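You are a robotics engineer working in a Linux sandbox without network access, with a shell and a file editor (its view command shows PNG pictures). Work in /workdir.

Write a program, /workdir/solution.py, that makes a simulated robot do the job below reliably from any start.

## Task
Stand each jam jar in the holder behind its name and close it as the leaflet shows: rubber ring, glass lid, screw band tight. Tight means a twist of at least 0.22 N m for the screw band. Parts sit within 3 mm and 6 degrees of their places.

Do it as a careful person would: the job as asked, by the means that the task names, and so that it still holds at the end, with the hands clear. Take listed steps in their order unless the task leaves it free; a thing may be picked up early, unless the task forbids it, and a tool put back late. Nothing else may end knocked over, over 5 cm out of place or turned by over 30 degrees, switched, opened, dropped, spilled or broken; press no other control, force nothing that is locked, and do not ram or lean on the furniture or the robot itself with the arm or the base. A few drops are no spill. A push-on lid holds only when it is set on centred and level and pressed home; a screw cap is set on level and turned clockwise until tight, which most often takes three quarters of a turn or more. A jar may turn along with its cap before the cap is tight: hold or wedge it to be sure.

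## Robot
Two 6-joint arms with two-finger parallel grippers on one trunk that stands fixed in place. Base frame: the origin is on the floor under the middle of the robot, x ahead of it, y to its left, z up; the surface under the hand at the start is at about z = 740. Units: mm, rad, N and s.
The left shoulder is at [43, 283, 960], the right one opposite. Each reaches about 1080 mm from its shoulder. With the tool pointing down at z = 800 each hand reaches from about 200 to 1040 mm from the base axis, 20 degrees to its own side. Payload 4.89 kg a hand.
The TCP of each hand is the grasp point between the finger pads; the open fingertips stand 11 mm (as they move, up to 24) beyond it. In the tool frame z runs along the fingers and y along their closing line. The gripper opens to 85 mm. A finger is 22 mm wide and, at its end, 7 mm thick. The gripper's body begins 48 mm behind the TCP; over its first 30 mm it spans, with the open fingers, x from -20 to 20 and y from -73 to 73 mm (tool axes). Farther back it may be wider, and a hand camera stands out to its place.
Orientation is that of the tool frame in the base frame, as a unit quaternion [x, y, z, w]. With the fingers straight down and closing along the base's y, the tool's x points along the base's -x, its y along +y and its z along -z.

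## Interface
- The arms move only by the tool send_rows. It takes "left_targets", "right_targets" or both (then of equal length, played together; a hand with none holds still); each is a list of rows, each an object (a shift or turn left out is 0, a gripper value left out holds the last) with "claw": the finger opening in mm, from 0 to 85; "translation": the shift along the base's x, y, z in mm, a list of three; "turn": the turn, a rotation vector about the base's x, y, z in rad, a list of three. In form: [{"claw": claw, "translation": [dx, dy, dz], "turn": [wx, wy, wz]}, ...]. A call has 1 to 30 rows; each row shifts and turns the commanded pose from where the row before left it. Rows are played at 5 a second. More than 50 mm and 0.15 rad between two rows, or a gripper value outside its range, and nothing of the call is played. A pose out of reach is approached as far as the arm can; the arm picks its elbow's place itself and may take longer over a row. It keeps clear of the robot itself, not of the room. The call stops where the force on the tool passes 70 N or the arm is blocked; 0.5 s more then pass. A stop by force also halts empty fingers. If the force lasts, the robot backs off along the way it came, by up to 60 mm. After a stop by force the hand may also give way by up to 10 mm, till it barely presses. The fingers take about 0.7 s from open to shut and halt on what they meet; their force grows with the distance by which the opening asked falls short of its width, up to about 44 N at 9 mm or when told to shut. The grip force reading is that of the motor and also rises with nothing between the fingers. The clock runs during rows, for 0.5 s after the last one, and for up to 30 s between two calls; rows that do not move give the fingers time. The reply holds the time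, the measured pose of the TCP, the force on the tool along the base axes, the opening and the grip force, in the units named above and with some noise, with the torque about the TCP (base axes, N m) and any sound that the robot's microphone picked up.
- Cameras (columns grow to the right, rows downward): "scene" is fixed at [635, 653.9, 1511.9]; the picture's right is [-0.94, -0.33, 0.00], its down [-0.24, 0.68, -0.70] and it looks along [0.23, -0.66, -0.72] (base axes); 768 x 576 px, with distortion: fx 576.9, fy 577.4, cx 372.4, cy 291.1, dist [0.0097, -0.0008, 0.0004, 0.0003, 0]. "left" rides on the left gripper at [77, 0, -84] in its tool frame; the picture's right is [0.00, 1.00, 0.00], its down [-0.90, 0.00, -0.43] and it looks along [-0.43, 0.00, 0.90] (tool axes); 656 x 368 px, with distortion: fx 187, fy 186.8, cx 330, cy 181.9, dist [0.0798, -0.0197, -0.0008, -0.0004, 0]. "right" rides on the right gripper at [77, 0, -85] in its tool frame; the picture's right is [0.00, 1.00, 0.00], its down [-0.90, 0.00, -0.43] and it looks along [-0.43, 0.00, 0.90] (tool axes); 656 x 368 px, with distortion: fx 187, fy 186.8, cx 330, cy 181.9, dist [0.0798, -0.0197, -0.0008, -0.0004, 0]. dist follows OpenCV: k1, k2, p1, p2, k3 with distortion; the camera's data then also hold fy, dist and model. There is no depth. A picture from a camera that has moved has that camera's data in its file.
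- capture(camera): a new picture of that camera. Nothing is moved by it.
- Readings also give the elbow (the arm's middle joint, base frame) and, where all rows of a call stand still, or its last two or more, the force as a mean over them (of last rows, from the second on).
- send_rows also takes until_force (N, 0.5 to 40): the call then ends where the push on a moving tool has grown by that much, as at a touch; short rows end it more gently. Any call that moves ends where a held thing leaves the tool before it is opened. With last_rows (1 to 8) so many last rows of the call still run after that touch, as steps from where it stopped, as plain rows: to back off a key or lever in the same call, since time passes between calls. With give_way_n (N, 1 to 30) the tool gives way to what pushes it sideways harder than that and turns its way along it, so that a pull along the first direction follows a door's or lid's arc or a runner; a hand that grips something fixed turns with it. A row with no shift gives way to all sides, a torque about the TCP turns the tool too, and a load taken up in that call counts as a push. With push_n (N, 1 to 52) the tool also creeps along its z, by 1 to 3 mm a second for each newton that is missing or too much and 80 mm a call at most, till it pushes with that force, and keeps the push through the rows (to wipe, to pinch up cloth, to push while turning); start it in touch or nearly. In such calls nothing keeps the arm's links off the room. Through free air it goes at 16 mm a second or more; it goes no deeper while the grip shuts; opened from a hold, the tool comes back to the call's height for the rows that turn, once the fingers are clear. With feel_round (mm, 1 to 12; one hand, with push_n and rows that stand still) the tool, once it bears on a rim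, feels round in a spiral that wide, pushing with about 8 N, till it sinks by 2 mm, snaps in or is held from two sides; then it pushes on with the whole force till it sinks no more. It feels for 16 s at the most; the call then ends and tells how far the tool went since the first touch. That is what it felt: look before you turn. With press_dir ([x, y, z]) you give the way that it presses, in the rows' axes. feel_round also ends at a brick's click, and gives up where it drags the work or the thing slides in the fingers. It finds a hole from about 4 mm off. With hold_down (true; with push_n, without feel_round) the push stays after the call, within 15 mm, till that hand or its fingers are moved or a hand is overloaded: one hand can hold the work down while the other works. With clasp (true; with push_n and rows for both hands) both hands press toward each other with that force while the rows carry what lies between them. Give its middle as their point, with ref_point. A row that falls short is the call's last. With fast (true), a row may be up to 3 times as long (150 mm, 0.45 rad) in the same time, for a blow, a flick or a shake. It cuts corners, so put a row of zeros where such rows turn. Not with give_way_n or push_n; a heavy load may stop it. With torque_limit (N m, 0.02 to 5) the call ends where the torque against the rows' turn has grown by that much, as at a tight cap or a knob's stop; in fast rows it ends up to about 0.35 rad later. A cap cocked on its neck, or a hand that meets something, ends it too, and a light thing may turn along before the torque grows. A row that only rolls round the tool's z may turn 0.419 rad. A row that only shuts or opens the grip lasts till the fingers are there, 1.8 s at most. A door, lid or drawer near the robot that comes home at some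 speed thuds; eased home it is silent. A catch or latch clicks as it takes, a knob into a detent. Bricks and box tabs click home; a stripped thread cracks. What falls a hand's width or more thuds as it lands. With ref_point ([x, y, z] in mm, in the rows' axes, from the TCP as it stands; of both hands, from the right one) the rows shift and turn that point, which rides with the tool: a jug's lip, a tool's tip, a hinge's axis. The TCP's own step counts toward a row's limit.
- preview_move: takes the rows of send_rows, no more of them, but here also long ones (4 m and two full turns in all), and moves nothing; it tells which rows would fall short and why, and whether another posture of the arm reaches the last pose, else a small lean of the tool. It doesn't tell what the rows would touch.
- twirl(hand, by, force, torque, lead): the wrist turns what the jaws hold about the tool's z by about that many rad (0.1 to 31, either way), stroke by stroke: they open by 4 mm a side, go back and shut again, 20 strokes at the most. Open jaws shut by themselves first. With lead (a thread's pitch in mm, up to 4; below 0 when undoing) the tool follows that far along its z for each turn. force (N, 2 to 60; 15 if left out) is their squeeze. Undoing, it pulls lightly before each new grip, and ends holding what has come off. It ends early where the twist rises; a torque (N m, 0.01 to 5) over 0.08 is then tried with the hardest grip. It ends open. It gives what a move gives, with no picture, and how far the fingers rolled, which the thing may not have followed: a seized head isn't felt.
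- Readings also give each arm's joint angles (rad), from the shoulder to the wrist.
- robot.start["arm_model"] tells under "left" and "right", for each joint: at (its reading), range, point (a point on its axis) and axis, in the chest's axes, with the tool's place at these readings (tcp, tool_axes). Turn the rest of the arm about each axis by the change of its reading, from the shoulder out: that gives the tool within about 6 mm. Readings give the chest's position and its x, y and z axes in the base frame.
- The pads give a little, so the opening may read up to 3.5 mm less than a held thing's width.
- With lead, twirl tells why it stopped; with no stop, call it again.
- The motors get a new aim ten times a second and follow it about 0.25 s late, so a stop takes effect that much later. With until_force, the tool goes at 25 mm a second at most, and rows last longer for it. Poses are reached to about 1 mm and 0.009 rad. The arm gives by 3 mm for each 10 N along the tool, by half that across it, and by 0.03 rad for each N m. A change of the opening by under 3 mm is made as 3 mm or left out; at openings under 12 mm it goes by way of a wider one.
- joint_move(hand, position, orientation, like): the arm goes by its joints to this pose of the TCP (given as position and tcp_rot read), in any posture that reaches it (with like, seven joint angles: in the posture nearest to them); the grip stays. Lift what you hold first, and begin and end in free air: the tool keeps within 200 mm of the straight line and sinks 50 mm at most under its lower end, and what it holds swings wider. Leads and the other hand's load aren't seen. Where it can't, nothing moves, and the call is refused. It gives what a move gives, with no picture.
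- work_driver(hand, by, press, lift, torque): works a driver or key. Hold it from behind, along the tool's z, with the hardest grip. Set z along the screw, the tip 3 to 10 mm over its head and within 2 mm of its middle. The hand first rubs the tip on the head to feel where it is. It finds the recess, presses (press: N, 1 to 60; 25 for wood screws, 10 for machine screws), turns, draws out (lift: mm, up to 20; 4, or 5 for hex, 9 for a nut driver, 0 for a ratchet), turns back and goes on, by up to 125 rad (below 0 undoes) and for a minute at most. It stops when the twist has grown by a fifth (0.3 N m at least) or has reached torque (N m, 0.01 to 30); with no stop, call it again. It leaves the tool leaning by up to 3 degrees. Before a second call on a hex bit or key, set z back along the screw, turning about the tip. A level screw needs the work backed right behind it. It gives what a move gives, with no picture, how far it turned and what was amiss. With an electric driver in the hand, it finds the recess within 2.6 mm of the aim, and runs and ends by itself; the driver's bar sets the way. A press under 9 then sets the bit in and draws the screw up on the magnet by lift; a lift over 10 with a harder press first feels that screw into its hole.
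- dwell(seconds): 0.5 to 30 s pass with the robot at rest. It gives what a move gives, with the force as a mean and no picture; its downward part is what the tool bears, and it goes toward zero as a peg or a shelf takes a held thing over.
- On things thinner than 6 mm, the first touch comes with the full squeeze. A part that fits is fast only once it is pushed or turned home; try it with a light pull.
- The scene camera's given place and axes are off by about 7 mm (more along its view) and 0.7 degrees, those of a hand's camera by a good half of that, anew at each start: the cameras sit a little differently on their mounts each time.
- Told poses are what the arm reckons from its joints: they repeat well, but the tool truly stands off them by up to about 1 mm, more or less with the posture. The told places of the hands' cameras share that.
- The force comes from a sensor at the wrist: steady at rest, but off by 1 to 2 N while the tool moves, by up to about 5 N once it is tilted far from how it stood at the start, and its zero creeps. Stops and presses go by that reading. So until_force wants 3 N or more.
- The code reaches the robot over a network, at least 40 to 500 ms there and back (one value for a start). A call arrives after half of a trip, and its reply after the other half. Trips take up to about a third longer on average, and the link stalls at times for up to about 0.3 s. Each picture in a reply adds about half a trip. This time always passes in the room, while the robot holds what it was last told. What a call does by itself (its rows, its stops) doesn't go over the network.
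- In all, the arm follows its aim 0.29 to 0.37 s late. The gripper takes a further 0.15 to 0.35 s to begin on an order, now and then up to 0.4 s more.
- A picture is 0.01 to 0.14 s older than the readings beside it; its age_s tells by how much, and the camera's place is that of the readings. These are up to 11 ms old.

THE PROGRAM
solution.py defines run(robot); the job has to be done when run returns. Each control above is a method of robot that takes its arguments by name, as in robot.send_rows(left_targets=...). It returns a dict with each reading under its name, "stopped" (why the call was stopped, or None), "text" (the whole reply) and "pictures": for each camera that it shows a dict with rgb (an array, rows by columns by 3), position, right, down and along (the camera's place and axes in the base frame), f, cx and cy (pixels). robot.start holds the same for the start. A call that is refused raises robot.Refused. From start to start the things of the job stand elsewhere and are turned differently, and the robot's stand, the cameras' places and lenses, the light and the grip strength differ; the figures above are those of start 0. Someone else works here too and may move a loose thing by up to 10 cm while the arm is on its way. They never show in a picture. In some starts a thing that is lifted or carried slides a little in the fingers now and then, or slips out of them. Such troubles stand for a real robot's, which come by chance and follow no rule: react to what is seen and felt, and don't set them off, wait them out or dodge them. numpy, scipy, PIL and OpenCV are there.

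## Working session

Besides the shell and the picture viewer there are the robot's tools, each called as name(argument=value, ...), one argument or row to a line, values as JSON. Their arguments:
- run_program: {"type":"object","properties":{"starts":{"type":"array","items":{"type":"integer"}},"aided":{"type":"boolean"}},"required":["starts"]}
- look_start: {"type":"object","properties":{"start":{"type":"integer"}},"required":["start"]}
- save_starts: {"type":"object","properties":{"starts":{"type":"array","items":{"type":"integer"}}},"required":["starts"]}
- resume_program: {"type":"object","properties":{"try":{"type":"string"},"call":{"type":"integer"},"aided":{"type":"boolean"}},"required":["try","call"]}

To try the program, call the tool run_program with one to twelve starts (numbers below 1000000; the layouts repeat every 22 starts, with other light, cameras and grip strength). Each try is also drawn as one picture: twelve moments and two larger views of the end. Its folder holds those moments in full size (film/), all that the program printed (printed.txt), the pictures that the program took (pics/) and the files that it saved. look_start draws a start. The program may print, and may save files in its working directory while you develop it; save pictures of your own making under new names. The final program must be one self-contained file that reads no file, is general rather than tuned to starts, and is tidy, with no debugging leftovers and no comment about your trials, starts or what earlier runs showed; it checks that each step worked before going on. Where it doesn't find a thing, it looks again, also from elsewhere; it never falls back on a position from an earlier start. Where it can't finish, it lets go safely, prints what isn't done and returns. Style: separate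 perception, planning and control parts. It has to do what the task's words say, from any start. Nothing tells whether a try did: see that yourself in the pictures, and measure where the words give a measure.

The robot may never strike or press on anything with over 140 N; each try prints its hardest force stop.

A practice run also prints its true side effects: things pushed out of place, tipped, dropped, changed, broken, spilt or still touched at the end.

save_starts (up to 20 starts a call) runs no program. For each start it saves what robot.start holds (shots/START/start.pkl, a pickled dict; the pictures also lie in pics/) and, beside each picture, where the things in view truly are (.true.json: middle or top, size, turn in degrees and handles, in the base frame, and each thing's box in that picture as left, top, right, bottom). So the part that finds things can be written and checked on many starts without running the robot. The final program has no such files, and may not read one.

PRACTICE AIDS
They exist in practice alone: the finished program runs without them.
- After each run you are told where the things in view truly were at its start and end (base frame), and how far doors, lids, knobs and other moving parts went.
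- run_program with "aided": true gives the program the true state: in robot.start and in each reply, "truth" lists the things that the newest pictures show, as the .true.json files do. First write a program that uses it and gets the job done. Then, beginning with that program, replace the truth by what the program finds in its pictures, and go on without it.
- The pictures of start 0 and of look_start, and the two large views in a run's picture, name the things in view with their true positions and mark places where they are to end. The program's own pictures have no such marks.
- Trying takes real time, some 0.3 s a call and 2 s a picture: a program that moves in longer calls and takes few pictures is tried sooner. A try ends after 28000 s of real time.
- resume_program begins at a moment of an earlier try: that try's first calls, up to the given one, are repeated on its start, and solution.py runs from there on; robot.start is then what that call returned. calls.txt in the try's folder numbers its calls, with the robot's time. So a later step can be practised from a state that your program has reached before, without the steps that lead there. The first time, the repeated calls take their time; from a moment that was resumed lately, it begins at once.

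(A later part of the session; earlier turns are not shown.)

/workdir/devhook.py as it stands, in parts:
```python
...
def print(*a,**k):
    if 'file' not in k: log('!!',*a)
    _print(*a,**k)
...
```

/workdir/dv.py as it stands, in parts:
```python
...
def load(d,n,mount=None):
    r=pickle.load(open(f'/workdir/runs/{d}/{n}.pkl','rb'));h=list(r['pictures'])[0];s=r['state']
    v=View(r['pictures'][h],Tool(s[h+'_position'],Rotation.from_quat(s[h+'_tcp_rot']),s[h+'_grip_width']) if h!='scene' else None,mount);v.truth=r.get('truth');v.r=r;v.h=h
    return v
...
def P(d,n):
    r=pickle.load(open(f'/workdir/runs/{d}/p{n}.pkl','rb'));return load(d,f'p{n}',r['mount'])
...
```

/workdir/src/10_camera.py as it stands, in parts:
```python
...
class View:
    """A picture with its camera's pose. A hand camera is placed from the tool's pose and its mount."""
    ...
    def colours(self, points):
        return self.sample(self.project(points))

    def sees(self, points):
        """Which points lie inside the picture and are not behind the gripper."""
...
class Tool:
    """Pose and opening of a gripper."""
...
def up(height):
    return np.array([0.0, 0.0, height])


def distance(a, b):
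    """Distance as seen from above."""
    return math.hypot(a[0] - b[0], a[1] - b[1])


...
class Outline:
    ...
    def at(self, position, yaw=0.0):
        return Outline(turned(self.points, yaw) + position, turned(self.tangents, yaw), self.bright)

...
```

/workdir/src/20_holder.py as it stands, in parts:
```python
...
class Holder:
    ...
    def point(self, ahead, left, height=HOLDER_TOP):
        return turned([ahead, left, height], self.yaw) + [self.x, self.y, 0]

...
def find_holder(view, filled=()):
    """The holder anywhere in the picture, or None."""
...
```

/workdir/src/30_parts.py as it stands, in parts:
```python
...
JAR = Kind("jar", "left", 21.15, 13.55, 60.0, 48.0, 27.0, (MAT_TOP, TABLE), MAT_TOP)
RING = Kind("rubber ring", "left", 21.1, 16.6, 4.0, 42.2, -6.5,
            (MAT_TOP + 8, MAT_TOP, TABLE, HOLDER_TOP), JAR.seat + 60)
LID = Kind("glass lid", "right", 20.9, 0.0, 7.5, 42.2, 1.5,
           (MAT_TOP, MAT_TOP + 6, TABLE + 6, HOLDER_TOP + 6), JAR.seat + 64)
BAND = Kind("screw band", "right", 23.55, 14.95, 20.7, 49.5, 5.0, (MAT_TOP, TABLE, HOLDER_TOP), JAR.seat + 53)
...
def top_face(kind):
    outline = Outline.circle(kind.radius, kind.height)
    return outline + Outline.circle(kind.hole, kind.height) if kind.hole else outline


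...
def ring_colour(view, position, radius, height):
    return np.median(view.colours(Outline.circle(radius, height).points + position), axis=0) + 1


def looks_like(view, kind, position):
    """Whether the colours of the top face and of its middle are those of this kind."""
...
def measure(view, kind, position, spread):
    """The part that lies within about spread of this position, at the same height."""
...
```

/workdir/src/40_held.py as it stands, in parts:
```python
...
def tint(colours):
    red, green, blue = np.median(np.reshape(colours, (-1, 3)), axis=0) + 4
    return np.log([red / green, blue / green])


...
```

View /workdir/v/a.png

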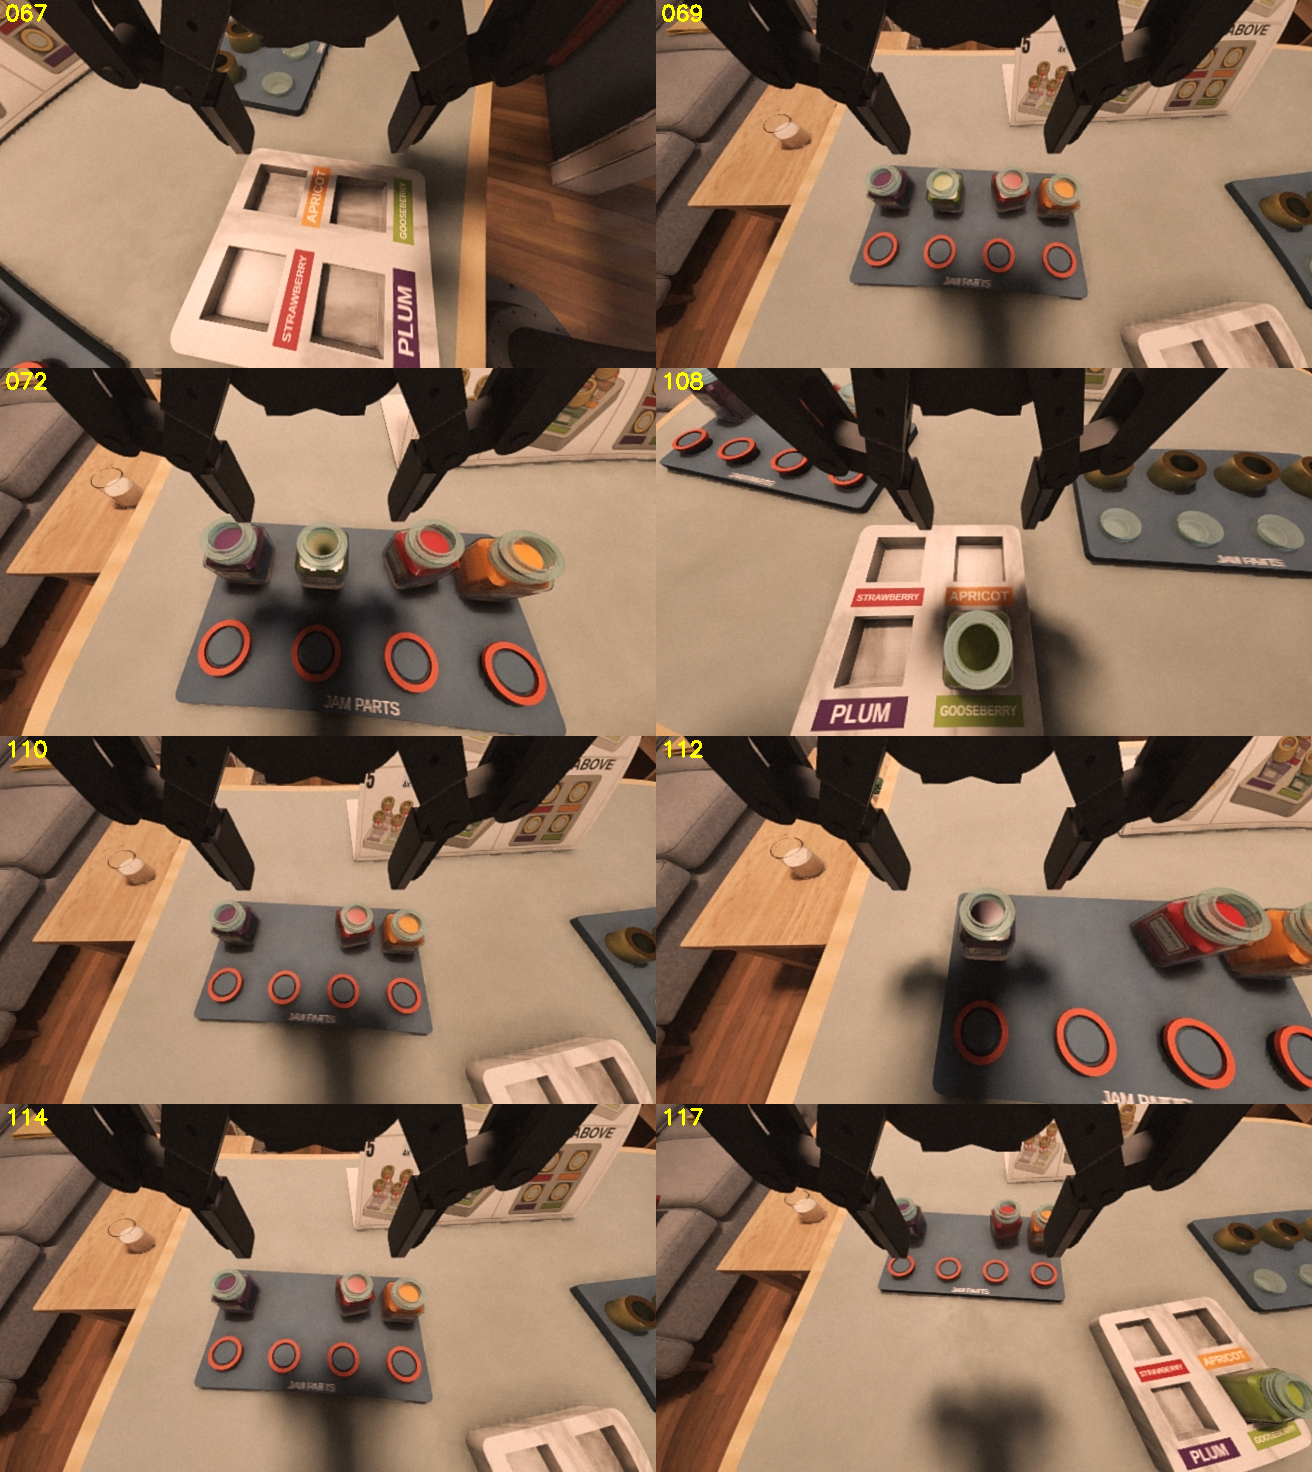

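```bash
cd /workdir; cat runs/038_start202/pics/110_left.json; echo; cat src/20_holder.py src/60_arm.py; ls runs | tr '\n' ' '
```

```text
{"position": [821.7, 270.4, 1033.6], "right": [0.004, 1.0, -0.0009], "down": [0.9017, -0.0032, 0.4322], "along": [0.4322, -0.0025, -0.9017], "f": 187.0, "cx": 330.0, "cy": 181.9, "fy": 186.8, "dist": [0.0798, -0.0197, -0.0008, -0.0004, 0], "model": "radial", "age_s": 0.035}
# ---- the holder and the mats

@dataclass
class Holder:
    """Pose of the holder: its x axis runs from the front row of pockets to the back row."""
    x: float
    y: float
    yaw: float

    def point(self, ahead, left, height=HOLDER_TOP):
        return turned([ahead, left, height], self.yaw) + [self.x, self.y, 0]

    def pocket(self, index, height=HOLDER_TOP):
        return self.point(*POCKETS[index], height)

    def gap(self, points):
        """How far points lie beside the holder, as seen from above."""
        return box_distance(turned(points - self.point(0, 0), -self.yaw), HOLDER_SIZE, HOLDER_CORNER)


def hidden(eye, points, holder, filled, margin):
    """Which points the holder and its jars, grown by a margin, hide from an eye."""
    def passing(height):
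        part = np.maximum(height - points[:, 2:], 0) / (eye[2] - points[:, 2:])
        return points + part * (eye - points)

    behind = (points[:, 2] < HOLDER_TOP - 2) & (holder.gap(passing(HOLDER_TOP)) < margin)
    for index, height in itertools.product(filled, np.linspace(HOLDER_TOP, BAND_TOP + 4 * margin - 8, 6)):
        ray = turned(passing(height) - holder.pocket(index), -holder.yaw)
        behind |= box_distance(ray, (JAR_WIDTH, JAR_WIDTH)) < margin
    return behind


def holder_outline(filled=()):
    """Name labels and the rims of the empty pockets."""
    outline = Outline.rectangle((0, 0), HOLDER_SIZE, HOLDER_CORNER)
    for index, (ahead, left) in enumerate(POCKETS):
        outline += Outline.rectangle((ahead - LABEL_OFFSET, left), LABEL_SIZE, 2, -1)
        if index not in filled:
            outline += Outline.rectangle((ahead, left), (POCKET_WIDTH, POCKET_WIDTH), 2, -1)
    return outline


def holder_shape(view, holder, filled):
    """The holder's outline, less what its jars hide, as a function of (x, y, 100 * yaw[, rise])."""
    outline = holder_outline(filled)
    placed = outline.at([holder.x, holder.y, HOLDER_TOP], holder.yaw).points
    outline = outline.only(~hidden(view.origin, placed, holder, filled, 3))
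    return lambda pose: outline.at([pose[0], pose[1], HOLDER_TOP + sum(pose[3:])], pose[2] / 100)


def refine_holder(view, holder, filled, rough=False):
    """A rough fit also frees the height, which takes up most of a camera's mount error."""
    start = [holder.x, holder.y, 100 * holder.yaw] + [0.0] * rough
    pose, share = fit(view, holder_shape(view, holder, filled), start,
                      (5, 4, 2, 1.5) if rough else (3, 2, 1.5))
    return Holder(pose[0], pose[1], pose[2] / 100), share


def align_holder(view, holder):
    """The empty holder's pose (x, y, 100 * yaw, rise) for a camera that may be off by a centimetre or two."""
    steps = np.arange(-18, 18.1, 1.5)
    shifts = grid(steps, steps, np.arange(-20, 20.1, 4))
    outline = holder_outline().at(holder.point(0, 0), holder.yaw).only(slice(None, None, 4))
    dx, dy, rise = shifts[agreement(view, outline, shifts).argmax()]
    start = [holder.x + dx, holder.y + dy, 100 * holder.yaw, rise]
    return fit(view, holder_shape(view, holder, ()), start, (5, 4, 3, 2, 1.5))[0]


def find_holder(view, filled=()):
    """The holder anywhere in the picture, or None."""
    step = 2.5
    image, points, valid = view.plan(*WORK_AREA, HOLDER_TOP, step)
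    field, outline, found = edge_field(image, valid), holder_outline(filled), []
    for yaw in np.radians(np.arange(-75, 76, 3)):
        score = match(field, outline.at([0, 0, 0], yaw), step)
        found += [(score.max(), Holder(*points.reshape(-1, 3)[score.argmax(), :2], yaw))]
    found.sort(key=lambda item: -item[0])
    holder, share = max((refine_holder(view, guess, filled, True) for _, guess in found[:3]),
                        key=lambda item: item[1])
    return holder if share > 0.5 else None


def calibrate(views, holder):
    """The mount error of a hand camera, from pictures of the holder at several turns of the wrist.

    Returns it with the holder's pose and the worst share of matching edges among the pictures.
    """
    poses, shape = [align_holder(view, holder) for view in views], holder_shape(views[0], holder, ())
    prior, scale = views[0].mount, np.r_[np.full(3, 0.01), np.ones(3)]

    def residuals(state, traced):
        for view in views:
            view.seat(prior + state[3:] * scale)
        return [misfit(view, shape(state[:3]).points, edges) for view, edges in zip(views, traced)]

    state = np.r_[np.mean(poses, 0)[:3], np.zeros(6)]
    for reach in (2.5, 2, 1.5):
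        traced = [trace(view, shape(pose), reach) for view, pose in zip(views, poses)]
        state = least_squares(lambda s: np.concatenate(residuals(s, traced) + [0.05 * s[3:]]), state,
                              loss="soft_l1" if reach > 2 else "cauchy", f_scale=reach / 4).x
        errors = residuals(state, traced)
        poses = [state[:3]] * len(views)
    share = min(np.mean(np.abs(error[edges[2] > 0]) < 0.7) if edges[2].any() else 0.0
                for error, edges in zip(errors, traced))
    return views[0].mount, Holder(state[0], state[1], state[2] / 100), share


def find_mat(view, sign):
    """Place and turn (x, y, yaw) of the parts' mat on this side, or None."""
    step = 4.0
    image, points, valid = view.plan(*WORK_AREA, MAT_TOP, step)
    field, top = edge_field(image, valid), Outline.rectangle((0, 0), MAT_SIZE, 10, -1)
    beside = sign * points[..., 1] > 100
    score, yaw = max(((match(field, top.at([0, 0, 0], yaw), step) * beside, yaw)
                      for yaw in np.radians(np.arange(-30, 31, 2))), key=lambda item: item[0].max())
    middle = points.reshape(-1, 3)[score.argmax()]
    sight = turned(view.origin - middle, -yaw) - top.points
    near = np.cross(sight, top.tangents)[:, 2] > 0
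    outline = top.only(~near) + top.only(near).at(up(TABLE - MAT_TOP))
    pose, share = fit(view, lambda p: outline.at([p[0], p[1], MAT_TOP + p[3]], p[2] / 100),
                      [middle[0], middle[1], 100 * yaw, 0], (8, 5, 3, 2))
    return np.array([pose[0], pose[1], pose[2] / 100]) if share > 0.45 else None


# =================================================================== control

class Setback(Exception):
    """A step did not work out; it may be tried again."""


class Arm:
    """One arm with its gripper and camera, moved by absolute poses."""

    def __init__(self, robot, side):
        self.robot, self.side, self.sign = robot, side, SIDES[side]
        self.mount = self.hold = None
        self.taken = {}     # for each kind, the last one taken, with a place and a yaw to set it down
        self.tare = 0.0     # the upward force that the wrist reads in free air
        self.read(robot.start)
        self.resync()

    def read(self, reply):
        self.position = np.array(reply[self.side + "_position"], float)
        self.rotation = Rotation.from_quat(reply[self.side + "_tcp_rot"])
        self.opening = reply[self.side + "_grip_width"]
        self.squeeze = reply[self.side + "_finger_force"]
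        self.support = reply[self.side + "_wrist_force"][2]

    def resync(self):
        self.aim, self.aim_rotation = self.position, self.rotation

    @property
    def yaw(self):
        return yaw_of(self.aim_rotation)

    @property
    def underside(self):
        """Where the held part is."""
        return self.position + turned(self.hold.offset, self.yaw)

    @property
    def overhang(self):
        """How far fingers and held part reach below the TCP."""
        return max(fingertip(self.opening) + 3, -self.hold.offset[2] if self.hold else 0)

    def play(self, rows, **options):
        """Send rows; returns why they were stopped, or None."""
        for first in range(0, len(rows), 30):
            try:
                reply = self.robot.send_rows(**{self.side + "_targets": rows[first:first + 30]}, **options)
            except self.robot.Refused as refusal:
                raise Setback(f"a move was refused ({refusal})") from None
            self.read(reply)
            if reply["stopped"]:
                break
        return reply["stopped"]

    def travel(self, position=None, rotation=None, opening=None, step=45.0, **options):
        """Go in a straight line, starting and ending softly; returns why it was stopped, or None."""
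        position = self.aim if position is None else np.array(position, float)
        rotation = self.aim_rotation if rotation is None else rotation
        rows = straight_rows(position - self.aim, self.aim_rotation, rotation, step)
        if opening is not None:
            rows[0]["claw"] = float(opening)
        stopped = self.play(rows + [{"translation": [0, 0, 0]}], **options)
        miss = (self.rotation * rotation.inv()).as_rotvec()
        if stopped or np.linalg.norm(self.position - position) > 3 or np.linalg.norm(miss) > 0.03:
            self.resync()
        else:
            self.aim = position + 0.3 * (self.position - position)
            self.aim_rotation = Rotation.from_rotvec(0.5 * miss) * rotation
        return stopped

    def move(self, position=None, rotation=None, opening=None, step=45.0):
        """A move through free air, which has to arrive."""
        goal = self.aim if position is None else position
        stopped = self.travel(position, rotation, opening, step)
        if (self.hold and self.still_holds()) if stopped else np.linalg.norm(self.position - goal) > 3:
            stopped = self.travel(goal, rotation, opening, step)
        if stopped or np.linalg.norm(self.position - goal) > 6:
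            raise Setback(f"the {self.side} hand did not arrive ({stopped or 'it fell short'})")
        self.tare = self.support

    def rise(self):
        """Go straight up until all is clear below."""
        if self.position[2] < CLEAR + self.overhang - 5:
            self.move(np.r_[self.aim[:2], CLEAR + self.overhang], step=25.0)

    def go(self, position, rotation, opening=None):
        """Reach a pose over everything that stands on the table."""
        step = 30.0 if self.hold else 45.0
        self.rise()
        if position[2] < CLEAR + self.overhang - 12:
            self.move(np.r_[position[:2], CLEAR + self.overhang], rotation, opening, step)
            step = 20.0
        self.move(position, rotation, opening, step)

    def park(self):
        place = [560.0, self.sign * 400.0, HIGH]
        if distance(self.position, place) > 20:
            self.go(place, hand_rotation())

    def settle(self, position, rotation, tolerance=0.3, tries=8):
        """Repeat a short move until the hand's reading is sideways within the tolerance."""
        for attempt in range(tries):
            self.move(position + up(0.5 * (attempt % 2)), rotation, step=12.0)
            askew = (self.rotation * rotation.inv()).magnitude()
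            if distance(self.position, position) < tolerance * (1 + attempt / tries) and askew < 0.008:
                return

    def feel(self, position, force=5.0, step=5.0):
        """Move until something is touched; tells whether it was."""
        return bool(self.travel(position, step=step, until_force=force))

    def pushing(self, force):
        return {"push_n": max(force + self.tare, 1.0), "press_dir": [0, 0, -1]}

    def press(self, force, seconds=1.0, **options):
        """Creep straight down, pushing with this force at most."""
        self.play([{"translation": [0, 0, 0]}] * round(5 * seconds), **self.pushing(force), **options)
        self.resync()

    def sink(self, force, floor):
        """Creep down until the hand rests on something, or the TCP has passed the floor's height."""
        for _ in range(10):
            before = self.position[2]
            self.press(force, 1.2)
            if before - self.position[2] < 0.5 or self.position[2] < floor:
                return

    def screw(self, angle, push, twist):
        """Turn what the fingers grip about its axis, pushing down; tells whether the twist stopped it."""
        count = math.ceil(abs(angle) / 0.135)
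        rows = [{"turn": [0, 0, angle / count]}] * count
        axis = turned(self.hold.offset, self.yaw) if self.hold else np.zeros(3)
        stopped = self.play(rows, **self.pushing(push), torque_limit=twist, ref_point=axis.tolist())
        self.resync()
        return "torque" in (stopped or "")

    def grip(self, opening):
        self.play([{"claw": float(min(opening, FULLY_OPEN))}] * 2)

    def pinch_lightly(self, width):
        """Shut the fingers until they just touch, so that rubber keeps its shape."""
        aim = width - 0.4
        for _ in range(30):
            self.grip(aim)
            if 0.35 <= self.squeeze <= 0.85:
                return
            aim += -0.15 if self.squeeze < 0.35 else 0.15
            self.grip(width + 5)
            if aim < width - 2.5:
                break
        raise Setback("the fingers found no light grip")

    def release(self):
        width, self.hold = max(self.opening, self.hold.width if self.hold else 0), None
        self.grip(width + 11)

    def look(self):
        picture = self.robot.capture(camera=self.side)["pictures"][self.side]
        return View(picture, Tool(self.position, self.rotation, self.opening), self.mount)

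    def look_from(self, position, yaw=0.0):
        """A picture from as near this place as the arm reaches, with empty fingers out of the view."""
        rotation = hand_rotation(yaw, self.hold.lean if self.hold else 0)
        self.go(reachable(self.side, position, rotation), rotation, None if self.hold else FULLY_OPEN)
        return self.look()

    def still_holds(self, view=None):
        """Whether the part is still in the fingers; notes how it sits there now."""
        if self.opening < self.hold.width - 4:
            return False
        seen = measure_hold(view or self.look(), self.hold) if self.hold.kind in KINDS else None
        self.hold = seen or self.hold
        return seen is not None or self.hold.kind is not RING

    def check_hold(self, view=None):
        if not self.still_holds(view):
            raise Setback(f"a {self.hold.kind.name} slipped out of the fingers")

    def rests_between(self, low, high):
        """Whether the held part's underside is between these heights; it may have slid in the fingers."""
        return low < self.underside[2] < high or (self.still_holds() and low < self.underside[2] < high)

    def hover(self, underside, yaw):
        """Bring the held part level to this place, from above."""
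        position, rotation = underside - turned(self.hold.offset, yaw), hand_rotation(yaw, self.hold.lean)
        self.move(np.r_[position[:2], max(self.aim[2], position[2])], rotation, step=30.0)
        self.settle(position, rotation)

    def take(self, part, grasp):
        """Pick up a part from just above it."""
        kind, rotation = part.kind, hand_rotation(grasp.yaw, grasp.lean)
        lightly = kind is RING and grasp.width == RING.width
        top = part.position[2] + kind.height + math.sin(part.slope) * kind.radius
        over = np.r_[grasp.position[:2], top + 8 + tip_drop(grasp.width, grasp.lean)]
        height = max(self.aim[2] - 15 * (not part.on_holder), over[2])
        self.move(np.r_[over[:2], height], rotation, grasp.opening)
        if self.aim[2] > over[2] + 15 and self.feel(over, 7):
            raise Setback(f"the fingers met something above a {kind.name}")
        self.settle(over, rotation, 0.6)
        slack = 8 if kind is FALLEN else 2
        if self.feel(grasp.position, 7) and self.position[2] > grasp.position[2] + slack:
            raise Setback(f"the fingers met something beside a {kind.name}")
        if lightly:
            self.pinch_lightly(grasp.width)
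        else:
            self.grip(max(grasp.width - 8, 0))
        if not grasp.width - 3.5 < self.opening < (JAR_LIP if kind is FALLEN else grasp.width) + 3.5:
            raise Setback(f"the fingers did not close on a {kind.name}")
        offset = turned(part.position - self.position, -grasp.yaw)
        offset[1] *= grasp.width < kind.width
        self.hold = Hold(kind, offset, grasp.lean, grasp.width)
        self.taken[kind] = replace(part, yaw=grasp.yaw)
        self.move(self.aim + up(24), step=4.0 if lightly else 12.0)

    def put_down(self, place=None):
        """Set down what is held, by default where it came from.

        A ring that is not seen in the fingers may still hang there askew.
        """
        kind, held = self.hold.kind, self.still_holds()
        place = self.taken[kind] = place or self.taken[kind]
        if held or kind is RING:
            self.rise()
            above = np.r_[place.position[:2], self.aim[2]] - turned([*self.hold.offset[:2], 0], place.yaw)
            short = reachable(self.side, above, hand_rotation(place.yaw, self.hold.lean)) - above
            self.hover(place.position + short + up(14), place.yaw)
        if held:
            self.feel(self.aim - up(14 if kind is RING else 30), 4, 2)
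        self.release()


003_start0 004_start0 005_start0 006_start13 007_start17 007_start2 007_start5 007_start8 008_start1 009_start1 010_start1 011_start1 012_start1 013_start1 014_start1 015_start1 016_start1 017_start1 018_start1 019_start1 020_start1 021_start1 022_start1 023_start1 024_start1 025_start0 025_start13 025_start2 026_start1 027_start10 027_start11 027_start12 027_start14 027_start15 027_start18 027_start20 027_start3 027_start4 027_start6 027_start7 027_start9 028_start18 028_start4 028_start6 028_start9 029_start1 030_start1 031_start11 031_start12 031_start14 031_start15 031_start16 031_start18 031_start19 031_start20 031_start21 031_start3 031_start6 031_start9 032_start0 032_start1 032_start10 032_start13 032_start14 032_start15 032_start17 032_start2 032_start4 032_start5 032_start7 032_start8 033_start0 033_start1 033_start13 033_start14 033_start17 033_start2 033_start5 033_start8 034_start100 034_start101 034_start102 034_start103 034_start104 034_start105 034_start106 034_start107 034_start108 034_start109 034_start110 034_start111 035_start120 035_start121 035_start122 035_start123 035_start124 035_start125 036_start126 036_start127 036_start128 036_start129 036_start130 036_start131 037_start134 037_start135 037_start136 037_start137 037_start138 037_start139 037_start140 037_start141 037_start142 037_start143 037_start144 037_start145 038_start200 038_start201 038_start202 038_start203 038_start204 038_start205 038_start206 038_start207 038_start208 038_start209 038_start210 038_start211 
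```

```bash
cd /workdir; nproc; cat >> dv.py <<'EOF'
import json
def PNG(d,name,mount=None,opening=85.0):
    j=json.load(open(f'/workdir/runs/{d}/pics/{name}.json'));j['rgb']=cv2.imread(f'/workdir/runs/{d}/pics/{name}.png')[...,::-1]
    told=np.array([j[k] for k in('right','down','along')]).T
    own=np.array([[0,1,0],[-0.9017,0,-0.4322],[-0.4322,0,0.9017]]).T
    R=Rotation.from_matrix(told@own.T)
    return View(j,Tool(np.array(j['position'])-R.apply([77,0,-84.5]),R,opening),mount)
EOF
cat > t54.py <<'EOF'
from dv import *
import os
from multiprocessing import Pool
def one(d):
    out=[]
    for side in('left','right'):
        names=sorted((os.path.basename(f)[:-4] for f in glob.glob(f'runs/{d}/pics/*_{side}.png')),key=lambda s:int(s.split('_')[0]))[1:14]
        res=[]
        for n in names:
            v=PNG(d,n);h=find_holder(v)
            if not h: continue
            pts=np.array([h.point(a,b) for a in np.arange(-70,80,3.) for b in(-79,-77,-3,0,3,77,79)])
            c=v.colours(pts[:,None])[:,0][v.sees(pts)]
            ok=c.max(1)<245
            if ok.sum()>20: res.append((*tint(c[ok]),ok.mean(),np.median(c[:,1])))
            if len(res)>=6: break
        res=np.array(res)
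        out.append((d,side,res))
    return out
ds=[d for d in sorted(os.listdir('runs')) if d[:3] in('031','032','034','035','036','037','038')]
with Pool(os.cpu_count()) as p: R=sum(p.map(one,ds),[])
pickle.dump(R,open('white.pkl','wb'))
for a,b in zip(R[::2],R[1::2]): print(a[0],*[f"| {np.median(r[2],0)} sd {r[2][:,:2].std(0)}" if len(r[2]) else '| none' for r in(a,b)])
EOF
OMP_NUM_THREADS=1 timeout 560 python3 t54.py
```

```text
2
031_start11 | [  0.02  -0.08   0.58 238.59] sd [0.01 0.02] | [  0.07  -0.13   0.42 238.4 ] sd [0.01 0.03]
031_start12 | [  0.04  -0.06   0.95 219.1 ] sd [0.01 0.01] | [  0.04  -0.07   0.76 222.67] sd [0.01 0.02]
031_start14 | [ -0.05  -0.01   0.84 226.86] sd [0. 0.] | [  0.02  -0.06   0.55 235.79] sd [0.   0.01]
031_start15 | [  0.04  -0.06   0.93 225.9 ] sd [0.01 0.01] | [  0.01  -0.04   1.   214.6 ] sd [0.01 0.01]
031_start16 | [  0.01  -0.04   0.96 216.74] sd [0.01 0.01] | [  0.07  -0.07   0.66 223.64] sd [0.01 0.01]
031_start18 | [  0.01  -0.06   1.   208.61] sd [0.01 0.01] | [  0.04  -0.09   0.83 228.13] sd [0.01 0.02]
031_start19 | [  0.07  -0.09   1.   201.54] sd [0.01 0.02] | [  0.09  -0.14   0.78 216.61] sd [0.01 0.02]
031_start20 | [  0.05  -0.09   0.51 233.55] sd [0.02 0.02] | [  0.09  -0.13   0.77 213.17] sd [0.01 0.01]
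031_start21 | [  0.12  -0.17   0.32 251.51] sd [0.03 0.03] | [  0.02  -0.07   1.   222.83] sd [0.01 0.01]
031_start3 | [  0.01  -0.08   1.   200.01] sd [0.01 0.01] | [  0.06  -0.1    0.91 209.72] sd [0.01 0.02]
031_start6 | [ -0.01  -0.04   1.   203.76] sd [0.   0.01] | [  0.03  -0.04   0.95 215.01] sd [0.01 0.02]
031_start9 | [  0.05  -0.07   0.86 228.38] sd [0.01 0.03] | [ -0.01  -0.02   1.   225.2 ] sd [0.01 0.01]
032_start0 | [  0.06  -0.08   0.76 215.16] sd [0.01 0.01] | [  0.01  -0.05   0.85 235.51] sd [0. 0.]
032_start1 | [ -0.    -0.04   1.   218.16] sd [0. 0.] | [  0.04  -0.04   0.55 232.94] sd [0. 0.]
032_start10 | [  0.05  -0.06   0.88 214.65] sd [0.01 0.01] | [  0.05  -0.07   0.95 214.29] sd [0.01 0.01]
032_start13 | [  0.04  -0.1    1.   192.37] sd [0.   0.01] | [  0.03  -0.07   0.57 236.1 ] sd [0. 0.]
032_start14 | [ -0.05  -0.01   0.78 225.72] sd [0.   0.01] | [  0.02  -0.06   0.28 247.78] sd [0.   0.01]
032_start15 | [  0.04  -0.05   0.95 219.87] sd [0.01 0.01] | [  0.01  -0.03   1.   220.88] sd [0.01 0.01]
032_start17 | [  0.04  -0.07   1.   193.93] sd [0.01 0.01] | [  0.07  -0.09   0.52 226.17] sd [0.01 0.01]
032_start2 | [  0.03  -0.07   0.83 219.84] sd [0.01 0.01] | [  0.04  -0.07   1.   199.38] sd [0. 0.]
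032_start4 | [  0.04  -0.08   0.95 211.54] sd [0.01 0.01] | [  0.05  -0.1    0.34 242.13] sd [0. 0.]
032_start5 | [  0.01  -0.06   1.   209.46] sd [0.01 0.01] | [  0.05  -0.09   0.85 226.64] sd [0.   0.01]
032_start7 | [  0.04  -0.05   0.49 239.42] sd [0.01 0.01] | [  0.05  -0.05   0.7  233.85] sd [0.01 0.01]
032_start8 | [  0.07  -0.08   0.8  218.01] sd [0.01 0.02] | none
034_start100 | [  0.05  -0.11   0.76 216.6 ] sd [0.01 0.02] | [  0.15  -0.15   0.61 212.49] sd [0.01 0.03]
034_start101 | [  0.04  -0.07   1.   211.3 ] sd [0.01 0.01] | [  0.05  -0.09   0.54 230.35] sd [0.01 0.03]
034_start102 | [  0.05  -0.09   0.43 237.66] sd [0.01 0.02] | [  0.06  -0.08   1.   212.  ] sd [0.01 0.01]
034_start103 | [  0.07  -0.09   0.78 208.23] sd [0.01 0.01] | [  0.05  -0.07   1.   193.91] sd [0.01 0.01]
034_start104 | [  0.07  -0.1    0.76 215.51] sd [0.   0.01] | [  0.03  -0.04   0.87 222.65] sd [0.01 0.01]
034_start105 | [  0.03  -0.07   0.56 241.29] sd [0.01 0.02] | [  0.01  -0.06   0.81 226.35] sd [0.   0.01]
034_start106 | [  0.01  -0.04   0.89 223.46] sd [0.01 0.01] | [  0.07  -0.14   0.36 245.6 ] sd [0.01 0.01]
034_start107 | [  0.03  -0.06   1.   201.43] sd [0.01 0.04] | [  0.05  -0.09   0.59 235.3 ] sd [0.02 0.03]
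034_start108 | [  0.02  -0.06   0.64 231.83] sd [0.01 0.02] | [  0.05  -0.13   0.38 251.03] sd [0.01 0.02]
034_start109 | [  0.06  -0.08   0.86 215.77] sd [0.01 0.01] | [  0.07  -0.06   0.76 215.  ] sd [0.01 0.01]
034_start110 | [  0.03  -0.06   1.   221.04] sd [0.01 0.01] | [  0.05  -0.08   0.52 234.46] sd [0.02 0.02]
034_start111 | [  0.04  -0.08   0.96 209.38] sd [0.01 0.01] | [  0.07  -0.12   0.58 224.7 ] sd [0.01 0.01]
035_start120 | [  0.03  -0.05   1.   205.15] sd [0.01 0.01] | [  0.05  -0.08   0.62 234.09] sd [0.   0.01]
035_start121 | [ -0.03   0.01   0.66 227.32] sd [0.01 0.  ] | [ -0.02  -0.04   0.95 211.15] sd [0.   0.01]
035_start122 | [  0.07  -0.06   1.   204.75] sd [0.01 0.01] | [  0.04  -0.07   0.9  219.75] sd [0.01 0.01]
035_start123 | [  0.06  -0.09   0.94 202.69] sd [0.01 0.01] | [  0.08  -0.13   0.22 253.91] sd [0.01 0.03]
035_start124 | [  0.02  -0.05   1.   199.42] sd [0.01 0.01] | [  0.05  -0.07   1.   195.33] sd [0.   0.02]
035_start125 | [ -0.01  -0.03   1.   219.06] sd [0.01 0.01] | [  0.02  -0.05   0.99 221.7 ] sd [0.01 0.01]
036_start126 | [  0.05  -0.08   0.62 225.32] sd [0.01 0.01] | [  0.03  -0.05   1.   211.64] sd [0.01 0.01]
036_start127 | [  0.01  -0.05   1.   205.33] sd [0.   0.01] | [  0.03  -0.06   0.98 218.22] sd [0.01 0.01]
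036_start128 | [  0.06  -0.07   0.85 209.97] sd [0.01 0.01] | [  0.07  -0.11   0.63 213.59] sd [0.01 0.01]
036_start129 | [  0.08  -0.1    0.92 201.41] sd [0.01 0.01] | [  0.04  -0.07   1.   197.33] sd [0.01 0.01]
036_start130 | [  0.05  -0.08   0.58 227.41] sd [0.01 0.01] | [  0.05  -0.08   0.82 222.69] sd [0.01 0.02]
036_start131 | [  0.03  -0.08   0.72 227.61] sd [0.01 0.01] | [  0.04  -0.06   0.89 221.22] sd [0.01 0.03]
037_start134 | [ -0.    -0.05   0.97 222.52] sd [0.01 0.02] | [  0.    -0.05   1.   196.9 ] sd [0.   0.01]
037_start135 | [  0.05  -0.06   0.87 209.28] sd [0.01 0.01] | [  0.06  -0.06   1.   197.76] sd [0.01 0.01]
037_start136 | [  0.04  -0.08   0.93 214.32] sd [0.01 0.02] | [  0.    -0.04   0.92 229.31] sd [0.01 0.02]
037_start137 | [  0.03  -0.08   1.   166.76] sd [0.01 0.01] | [  0.09  -0.12   0.69 212.54] sd [0.01 0.01]
037_start138 | [  0.05  -0.06   1.   203.52] sd [0.01 0.02] | [  0.05  -0.08   0.61 228.05] sd [0.01 0.02]
037_start139 | [  0.08  -0.07   1.   188.37] sd [0.   0.01] | [  0.02  -0.05   0.97 210.  ] sd [0.01 0.02]
037_start140 | [ -0.06   0.     0.98 214.77] sd [0.01 0.01] | [  0.07  -0.11   0.79 228.09] sd [0.02 0.04]
037_start141 | [  0.06  -0.07   0.94 206.1 ] sd [0.   0.02] | [  0.07  -0.09   0.54 230.48] sd [0.01 0.02]
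037_start142 | [ -0.    -0.06   0.48 244.39] sd [0.01 0.02] | [  0.05  -0.09   0.52 236.18] sd [0.02 0.03]
037_start143 | [  0.07  -0.05   1.   201.65] sd [0.01 0.01] | [  0.05  -0.05   0.66 225.71] sd [0.01 0.01]
037_start144 | [  0.06  -0.07   0.71 221.81] sd [0.01 0.01] | [  0.03  -0.05   0.76 227.46] sd [0.01 0.01]
037_start145 | [  0.05  -0.08   1.   196.47] sd [0.   0.01] | [  0.01  -0.08   0.4  248.29] sd [0.01 0.02]
038_start200 | [  0.06  -0.09   0.63 217.85] sd [0.   0.01] | [  0.02  -0.05   1.   198.81] sd [0.   0.01]
038_start201 | [  0.04  -0.06   0.93 213.16] sd [0.01 0.01] | [ -0.04  -0.02   0.87 222.64] sd [0.   0.01]
038_start202 | [  0.21  -0.17   0.62 191.42] sd [0.   0.01] | [  0.04  -0.06   0.63 221.88] sd [0.01 0.01]
038_start203 | [  0.03  -0.06   0.96 202.7 ] sd [0.01 0.01] | [  0.06  -0.06   1.   207.32] sd [0.01 0.01]
038_start204 | [  0.02  -0.07   0.9  229.2 ] sd [0.01 0.02] | [  0.03  -0.04   1.   211.24] sd [0.01 0.02]
038_start205 | [  0.03  -0.04   1.   206.78] sd [0.01 0.02] | [  0.07  -0.12   0.72 220.51] sd [0.01 0.02]
038_start206 | [  0.05  -0.1    0.34 249.27] sd [0.02 0.03] | [  0.01  -0.05   0.85 236.38] sd [0.01 0.03]
038_start207 | [  0.05  -0.1    0.61 232.87] sd [0.01 0.02] | [  0.02  -0.06   0.95 219.42] sd [0.01 0.02]
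038_start208 | [  0.09  -0.11   0.63 223.56] sd [0.02 0.02] | [  0.05  -0.08   0.61 226.38] sd [0.02 0.02]
038_start209 | [  0.08  -0.12   0.65 212.13] sd [0.   0.01] | [  0.02  -0.06   0.91 209.87] sd [0.   0.02]
038_start210 | [  0.02  -0.06   0.59 238.66] sd [0.02 0.02] | [  0.06  -0.09   0.49 231.66] sd [0.02 0.03]
038_start211 | [  0.01  -0.06   1.   204.73] sd [0.01 0.01] | [  0.01  -0.06   0.54 239.48] sd [0.   0.01]
```

```bash
cd /workdir; cat t37.py; cat > t55.py <<'EOF'
from dv import *
import os
W={(d,s):np.median(r,0) for d,s,r in pickle.load(open('white.pkl','rb')) if len(r)}
for n in('072_left','110_left','112_left'):
    v=PNG('038_start202',n)
    for p in ([947,236,752],[943,399,752]):
        q=max((measure(v,JAR,np.array(p,float)+[a,b,0],6) for a in(-8,0,8) for b in (-8,0,8)),key=lambda q:q.share)
        f=ring_colour(v,q.position,19,60);print(n,q.position,round(q.share,2),f,'r/g %.3f b/g %.3f'%(f[0]/f[1],f[2]/f[1]),looks_like(v,JAR,q.position))
rows=[]
KEY={JAR:('jam jar',31),RING:('ring',2),LID:('lid',1),BAND:('band',10)}
for d in sorted({d for d,s in W}):
    if not os.path.exists(f'runs/{d}/log.txt'): continue
    for line in open(f'runs/{d}/log.txt'):
        if ' pic ' in line and ('<search' in line or 'look_from<fetch' in line):
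            n=int(line.split()[0][1:]);v=P(d,n)
            if not v.truth or (d,v.h) not in W: continue
            for k,(nm,mid) in KEY.items():
                for t in v.truth:
                    if nm in t['name'] and 'board' not in t['name'] and t['tilt']<3:
                        pos=np.array(t['centre'],float)-up(mid)
                        if abs(pos[2]-k.rests[0])>2 or pos[0]<760 or distance(pos,v.origin+[60,0,0])>200 or not v.sees(top_face(k).at(pos).points).all(): continue
                        q=measure(v,k,np.r_[pos[:2],k.rests[0]],2)
                        if q.share<0.5: continue
                        rows.append((d,n,k.name,W[d,v.h],ring_colour(v,q.position,19,k.height),ring_colour(v,q.position,6,k.height-4),q.share,'fetch' in line and 'search' not in line,distance(pos,v.tool.position)))
pickle.dump(rows,open('faces.pkl','wb'));print(len(rows))
EOF
OMP_NUM_THREADS=1 timeout 570 python3 t55.py
```

```text
# find_parts / find_mat regression on search pictures
from rp import *
import os
from collections import defaultdict
S=Counter();seen=set()
for d,n,by,f,t in events(sys.argv[1]):
    if d in('027_start20','027_start9','027_start6','027_start18'): 
        if f!='find_mat' or n>20: continue
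    if f=='find_mat' and n<20:
        v=P(d,n);m=find_mat(v,SIDES[v.h]);old=np.array([float(x) for x in t.strip('[]').split()]) if t!='None' else None
        if m is None or old is None or np.abs(m-old).max()>2: print('mat',d,n,m,old)
        S['mat']+=1
    if f!='find_parts' or (d,n) in seen: continue
    seen.add((d,n));k=[k for k in KINDS if t.startswith(k.name)][0]
    S[d,k.name]+=1
    if S[d,k.name] not in(1,3) or (d=='027_start14' and k.side=='right'): continue
    v=Q(d,n);parts=find_parts(v,k,k.rests)
    T=[np.array(x['centre'])-up(MID[k.name]) for x in v.truth if KEY[k.name] in x['name'] and x['centre'][2]<790 and not(k is JAR and x['centre'][0]<800)]
    T=[p for p in T if v.sees(Outline.circle(22,k.height).points+p).all()]
    for p in T:
        e=min([np.linalg.norm(q.position-p) for q in parts],default=99);S['true',k.name]+=1
        if e>4: print('miss',d,n,k.name,p,round(e))
    for q in parts:
        allT=[np.array(x['centre']) for x in v.truth if KEY[k.name] in x['name']]
        if min([distance(q.position,p) for p in allT],default=99)>12 and not(k is BAND and len(v.truth)==16): print('false',d,n,k.name,q.position,round(q.share,2))
print({k:c for k,c in S.items() if k=='mat' or k[0]=='true'})
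072_left [937.77 227.72 752.  ] 0.94 [178.14 162.01 131.95] r/g 1.100 b/g 0.814 False
072_left [940.3  400.92 752.  ] 0.91 [178.05 162.84 133.69] r/g 1.093 b/g 0.821 False
110_left [937.29 227.93 752.  ] 0.86 [178.89 162.05 134.53] r/g 1.104 b/g 0.830 False
110_left [940.26 400.77 752.  ] 0.92 [172.95 159.98 131.74] r/g 1.081 b/g 0.823 False
112_left [938.26 226.86 752.  ] 0.92 [170.29 152.57 121.39] r/g 1.116 b/g 0.796 False
112_left [940.93 401.08 752.  ] 0.96 [179.91 165.05 136.71] r/g 1.090 b/g 0.828 FalseTraceback (most recent call last):
  File "/workdir/t55.py", line 15, in <module>
    n=int(line.split()[0][1:]);v=P(d,n)
                                 ~^^^^^
  File "/workdir/dv.py", line 21, in P
    r=pickle.load(open(f'/workdir/runs/{d}/p{n}.pkl','rb'));return load(d,f'p{n}',r['mount'])
                  ~~~~^^^^^^^^^^^^^^^^^^^^^^^^^^^^^^^^^^^^
FileNotFoundError: [Errno 2] No such file or directory: '/workdir/runs/032_start0/p40.pkl'
```

```bash
cd /workdir; sed -i "s|n=int(line.split()\[0\]\[1:\]);v=P(d,n)|n=int(line.split()[0][1:])\n            if not os.path.exists(f'runs/{d}/p{n}.pkl'): continue\n            v=P(d,n)|" t55.py; OMP_NUM_THREADS=1 timeout 570 python3 t55.py | tail -1; cat > t56.py <<'EOF'
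import pickle,numpy as np
np.set_printoptions(precision=3,suppress=True,linewidth=200)
R=pickle.load(open('faces.pkl','rb'))
for k in('jar','rubber ring','glass lid','screw band'):
    r=[x for x in R if x[2]==k];w=np.array([x[3] for x in r]);f=np.array([x[4] for x in r])
    ok=f.max(1)<240
    print(k,len(r),ok.sum(),len({x[0] for x in r}))
    for j,(c,nm) in enumerate(((0,'red'),(2,'blue'))):
        y=np.log(f[ok,c]/f[ok,1]);x=w[ok,j];a=np.polyfit(x,y,1)
        print('  ',nm,'slope',a,'sd raw %.3f  minus white %.3f'%(y.std(),(y-x).std()),'pct raw',np.percentile(y,[0,1,50,99,100]),'bal',np.percentile(y-x+(0.04,-0.07)[j],[0,1,50,99,100]))
EOF
python3 t56.py; df -h /workdir | tail -1
```

```text
4031
jar 588 588 48
   red slope [ 0.911 -0.099] sd raw 0.039  minus white 0.020 pct raw [-0.177 -0.172 -0.062  0.001  0.009] bal [-0.105 -0.102 -0.063 -0.017 -0.011]
   blue slope [ 0.901 -0.05 ] sd raw 0.033  minus white 0.020 pct raw [-0.175 -0.165 -0.113 -0.022 -0.006] bal [-0.174 -0.158 -0.114 -0.05  -0.027]
rubber ring 1999 1932 48
   red slope [1.733 0.624] sd raw 0.129  minus white 0.116 pct raw [0.384 0.397 0.673 0.944 1.062] bal [0.412 0.448 0.678 0.94  1.033]
   blue slope [ 0.965 -0.188] sd raw 0.052  minus white 0.044 pct raw [-0.422 -0.354 -0.247 -0.107 -0.066] bal [-0.409 -0.363 -0.256 -0.158 -0.125]
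glass lid 709 709 47
   red slope [ 1.068 -0.129] sd raw 0.036  minus white 0.016 pct raw [-0.183 -0.175 -0.085  0.038  0.042] bal [-0.132 -0.121 -0.084 -0.049 -0.044]
   blue slope [ 0.886 -0.022] sd raw 0.033  minus white 0.019 pct raw [-0.188 -0.18  -0.081  0.025  0.041] bal [-0.128 -0.125 -0.085 -0.036 -0.026]
screw band 735 312 36
   red slope [1.482 0.073] sd raw 0.079  minus white 0.066 pct raw [-0.024 -0.021  0.155  0.305  0.318] bal [-0.02  -0.014  0.151  0.251  0.264]
   blue slope [ 2.064 -0.279] sd raw 0.191  minus white 0.183 pct raw [-0.628 -0.624 -0.52   0.012  0.014] bal [-0.573 -0.565 -0.515  0.01   0.032]
/dev/vda        252G   14G   68G  18% /
```

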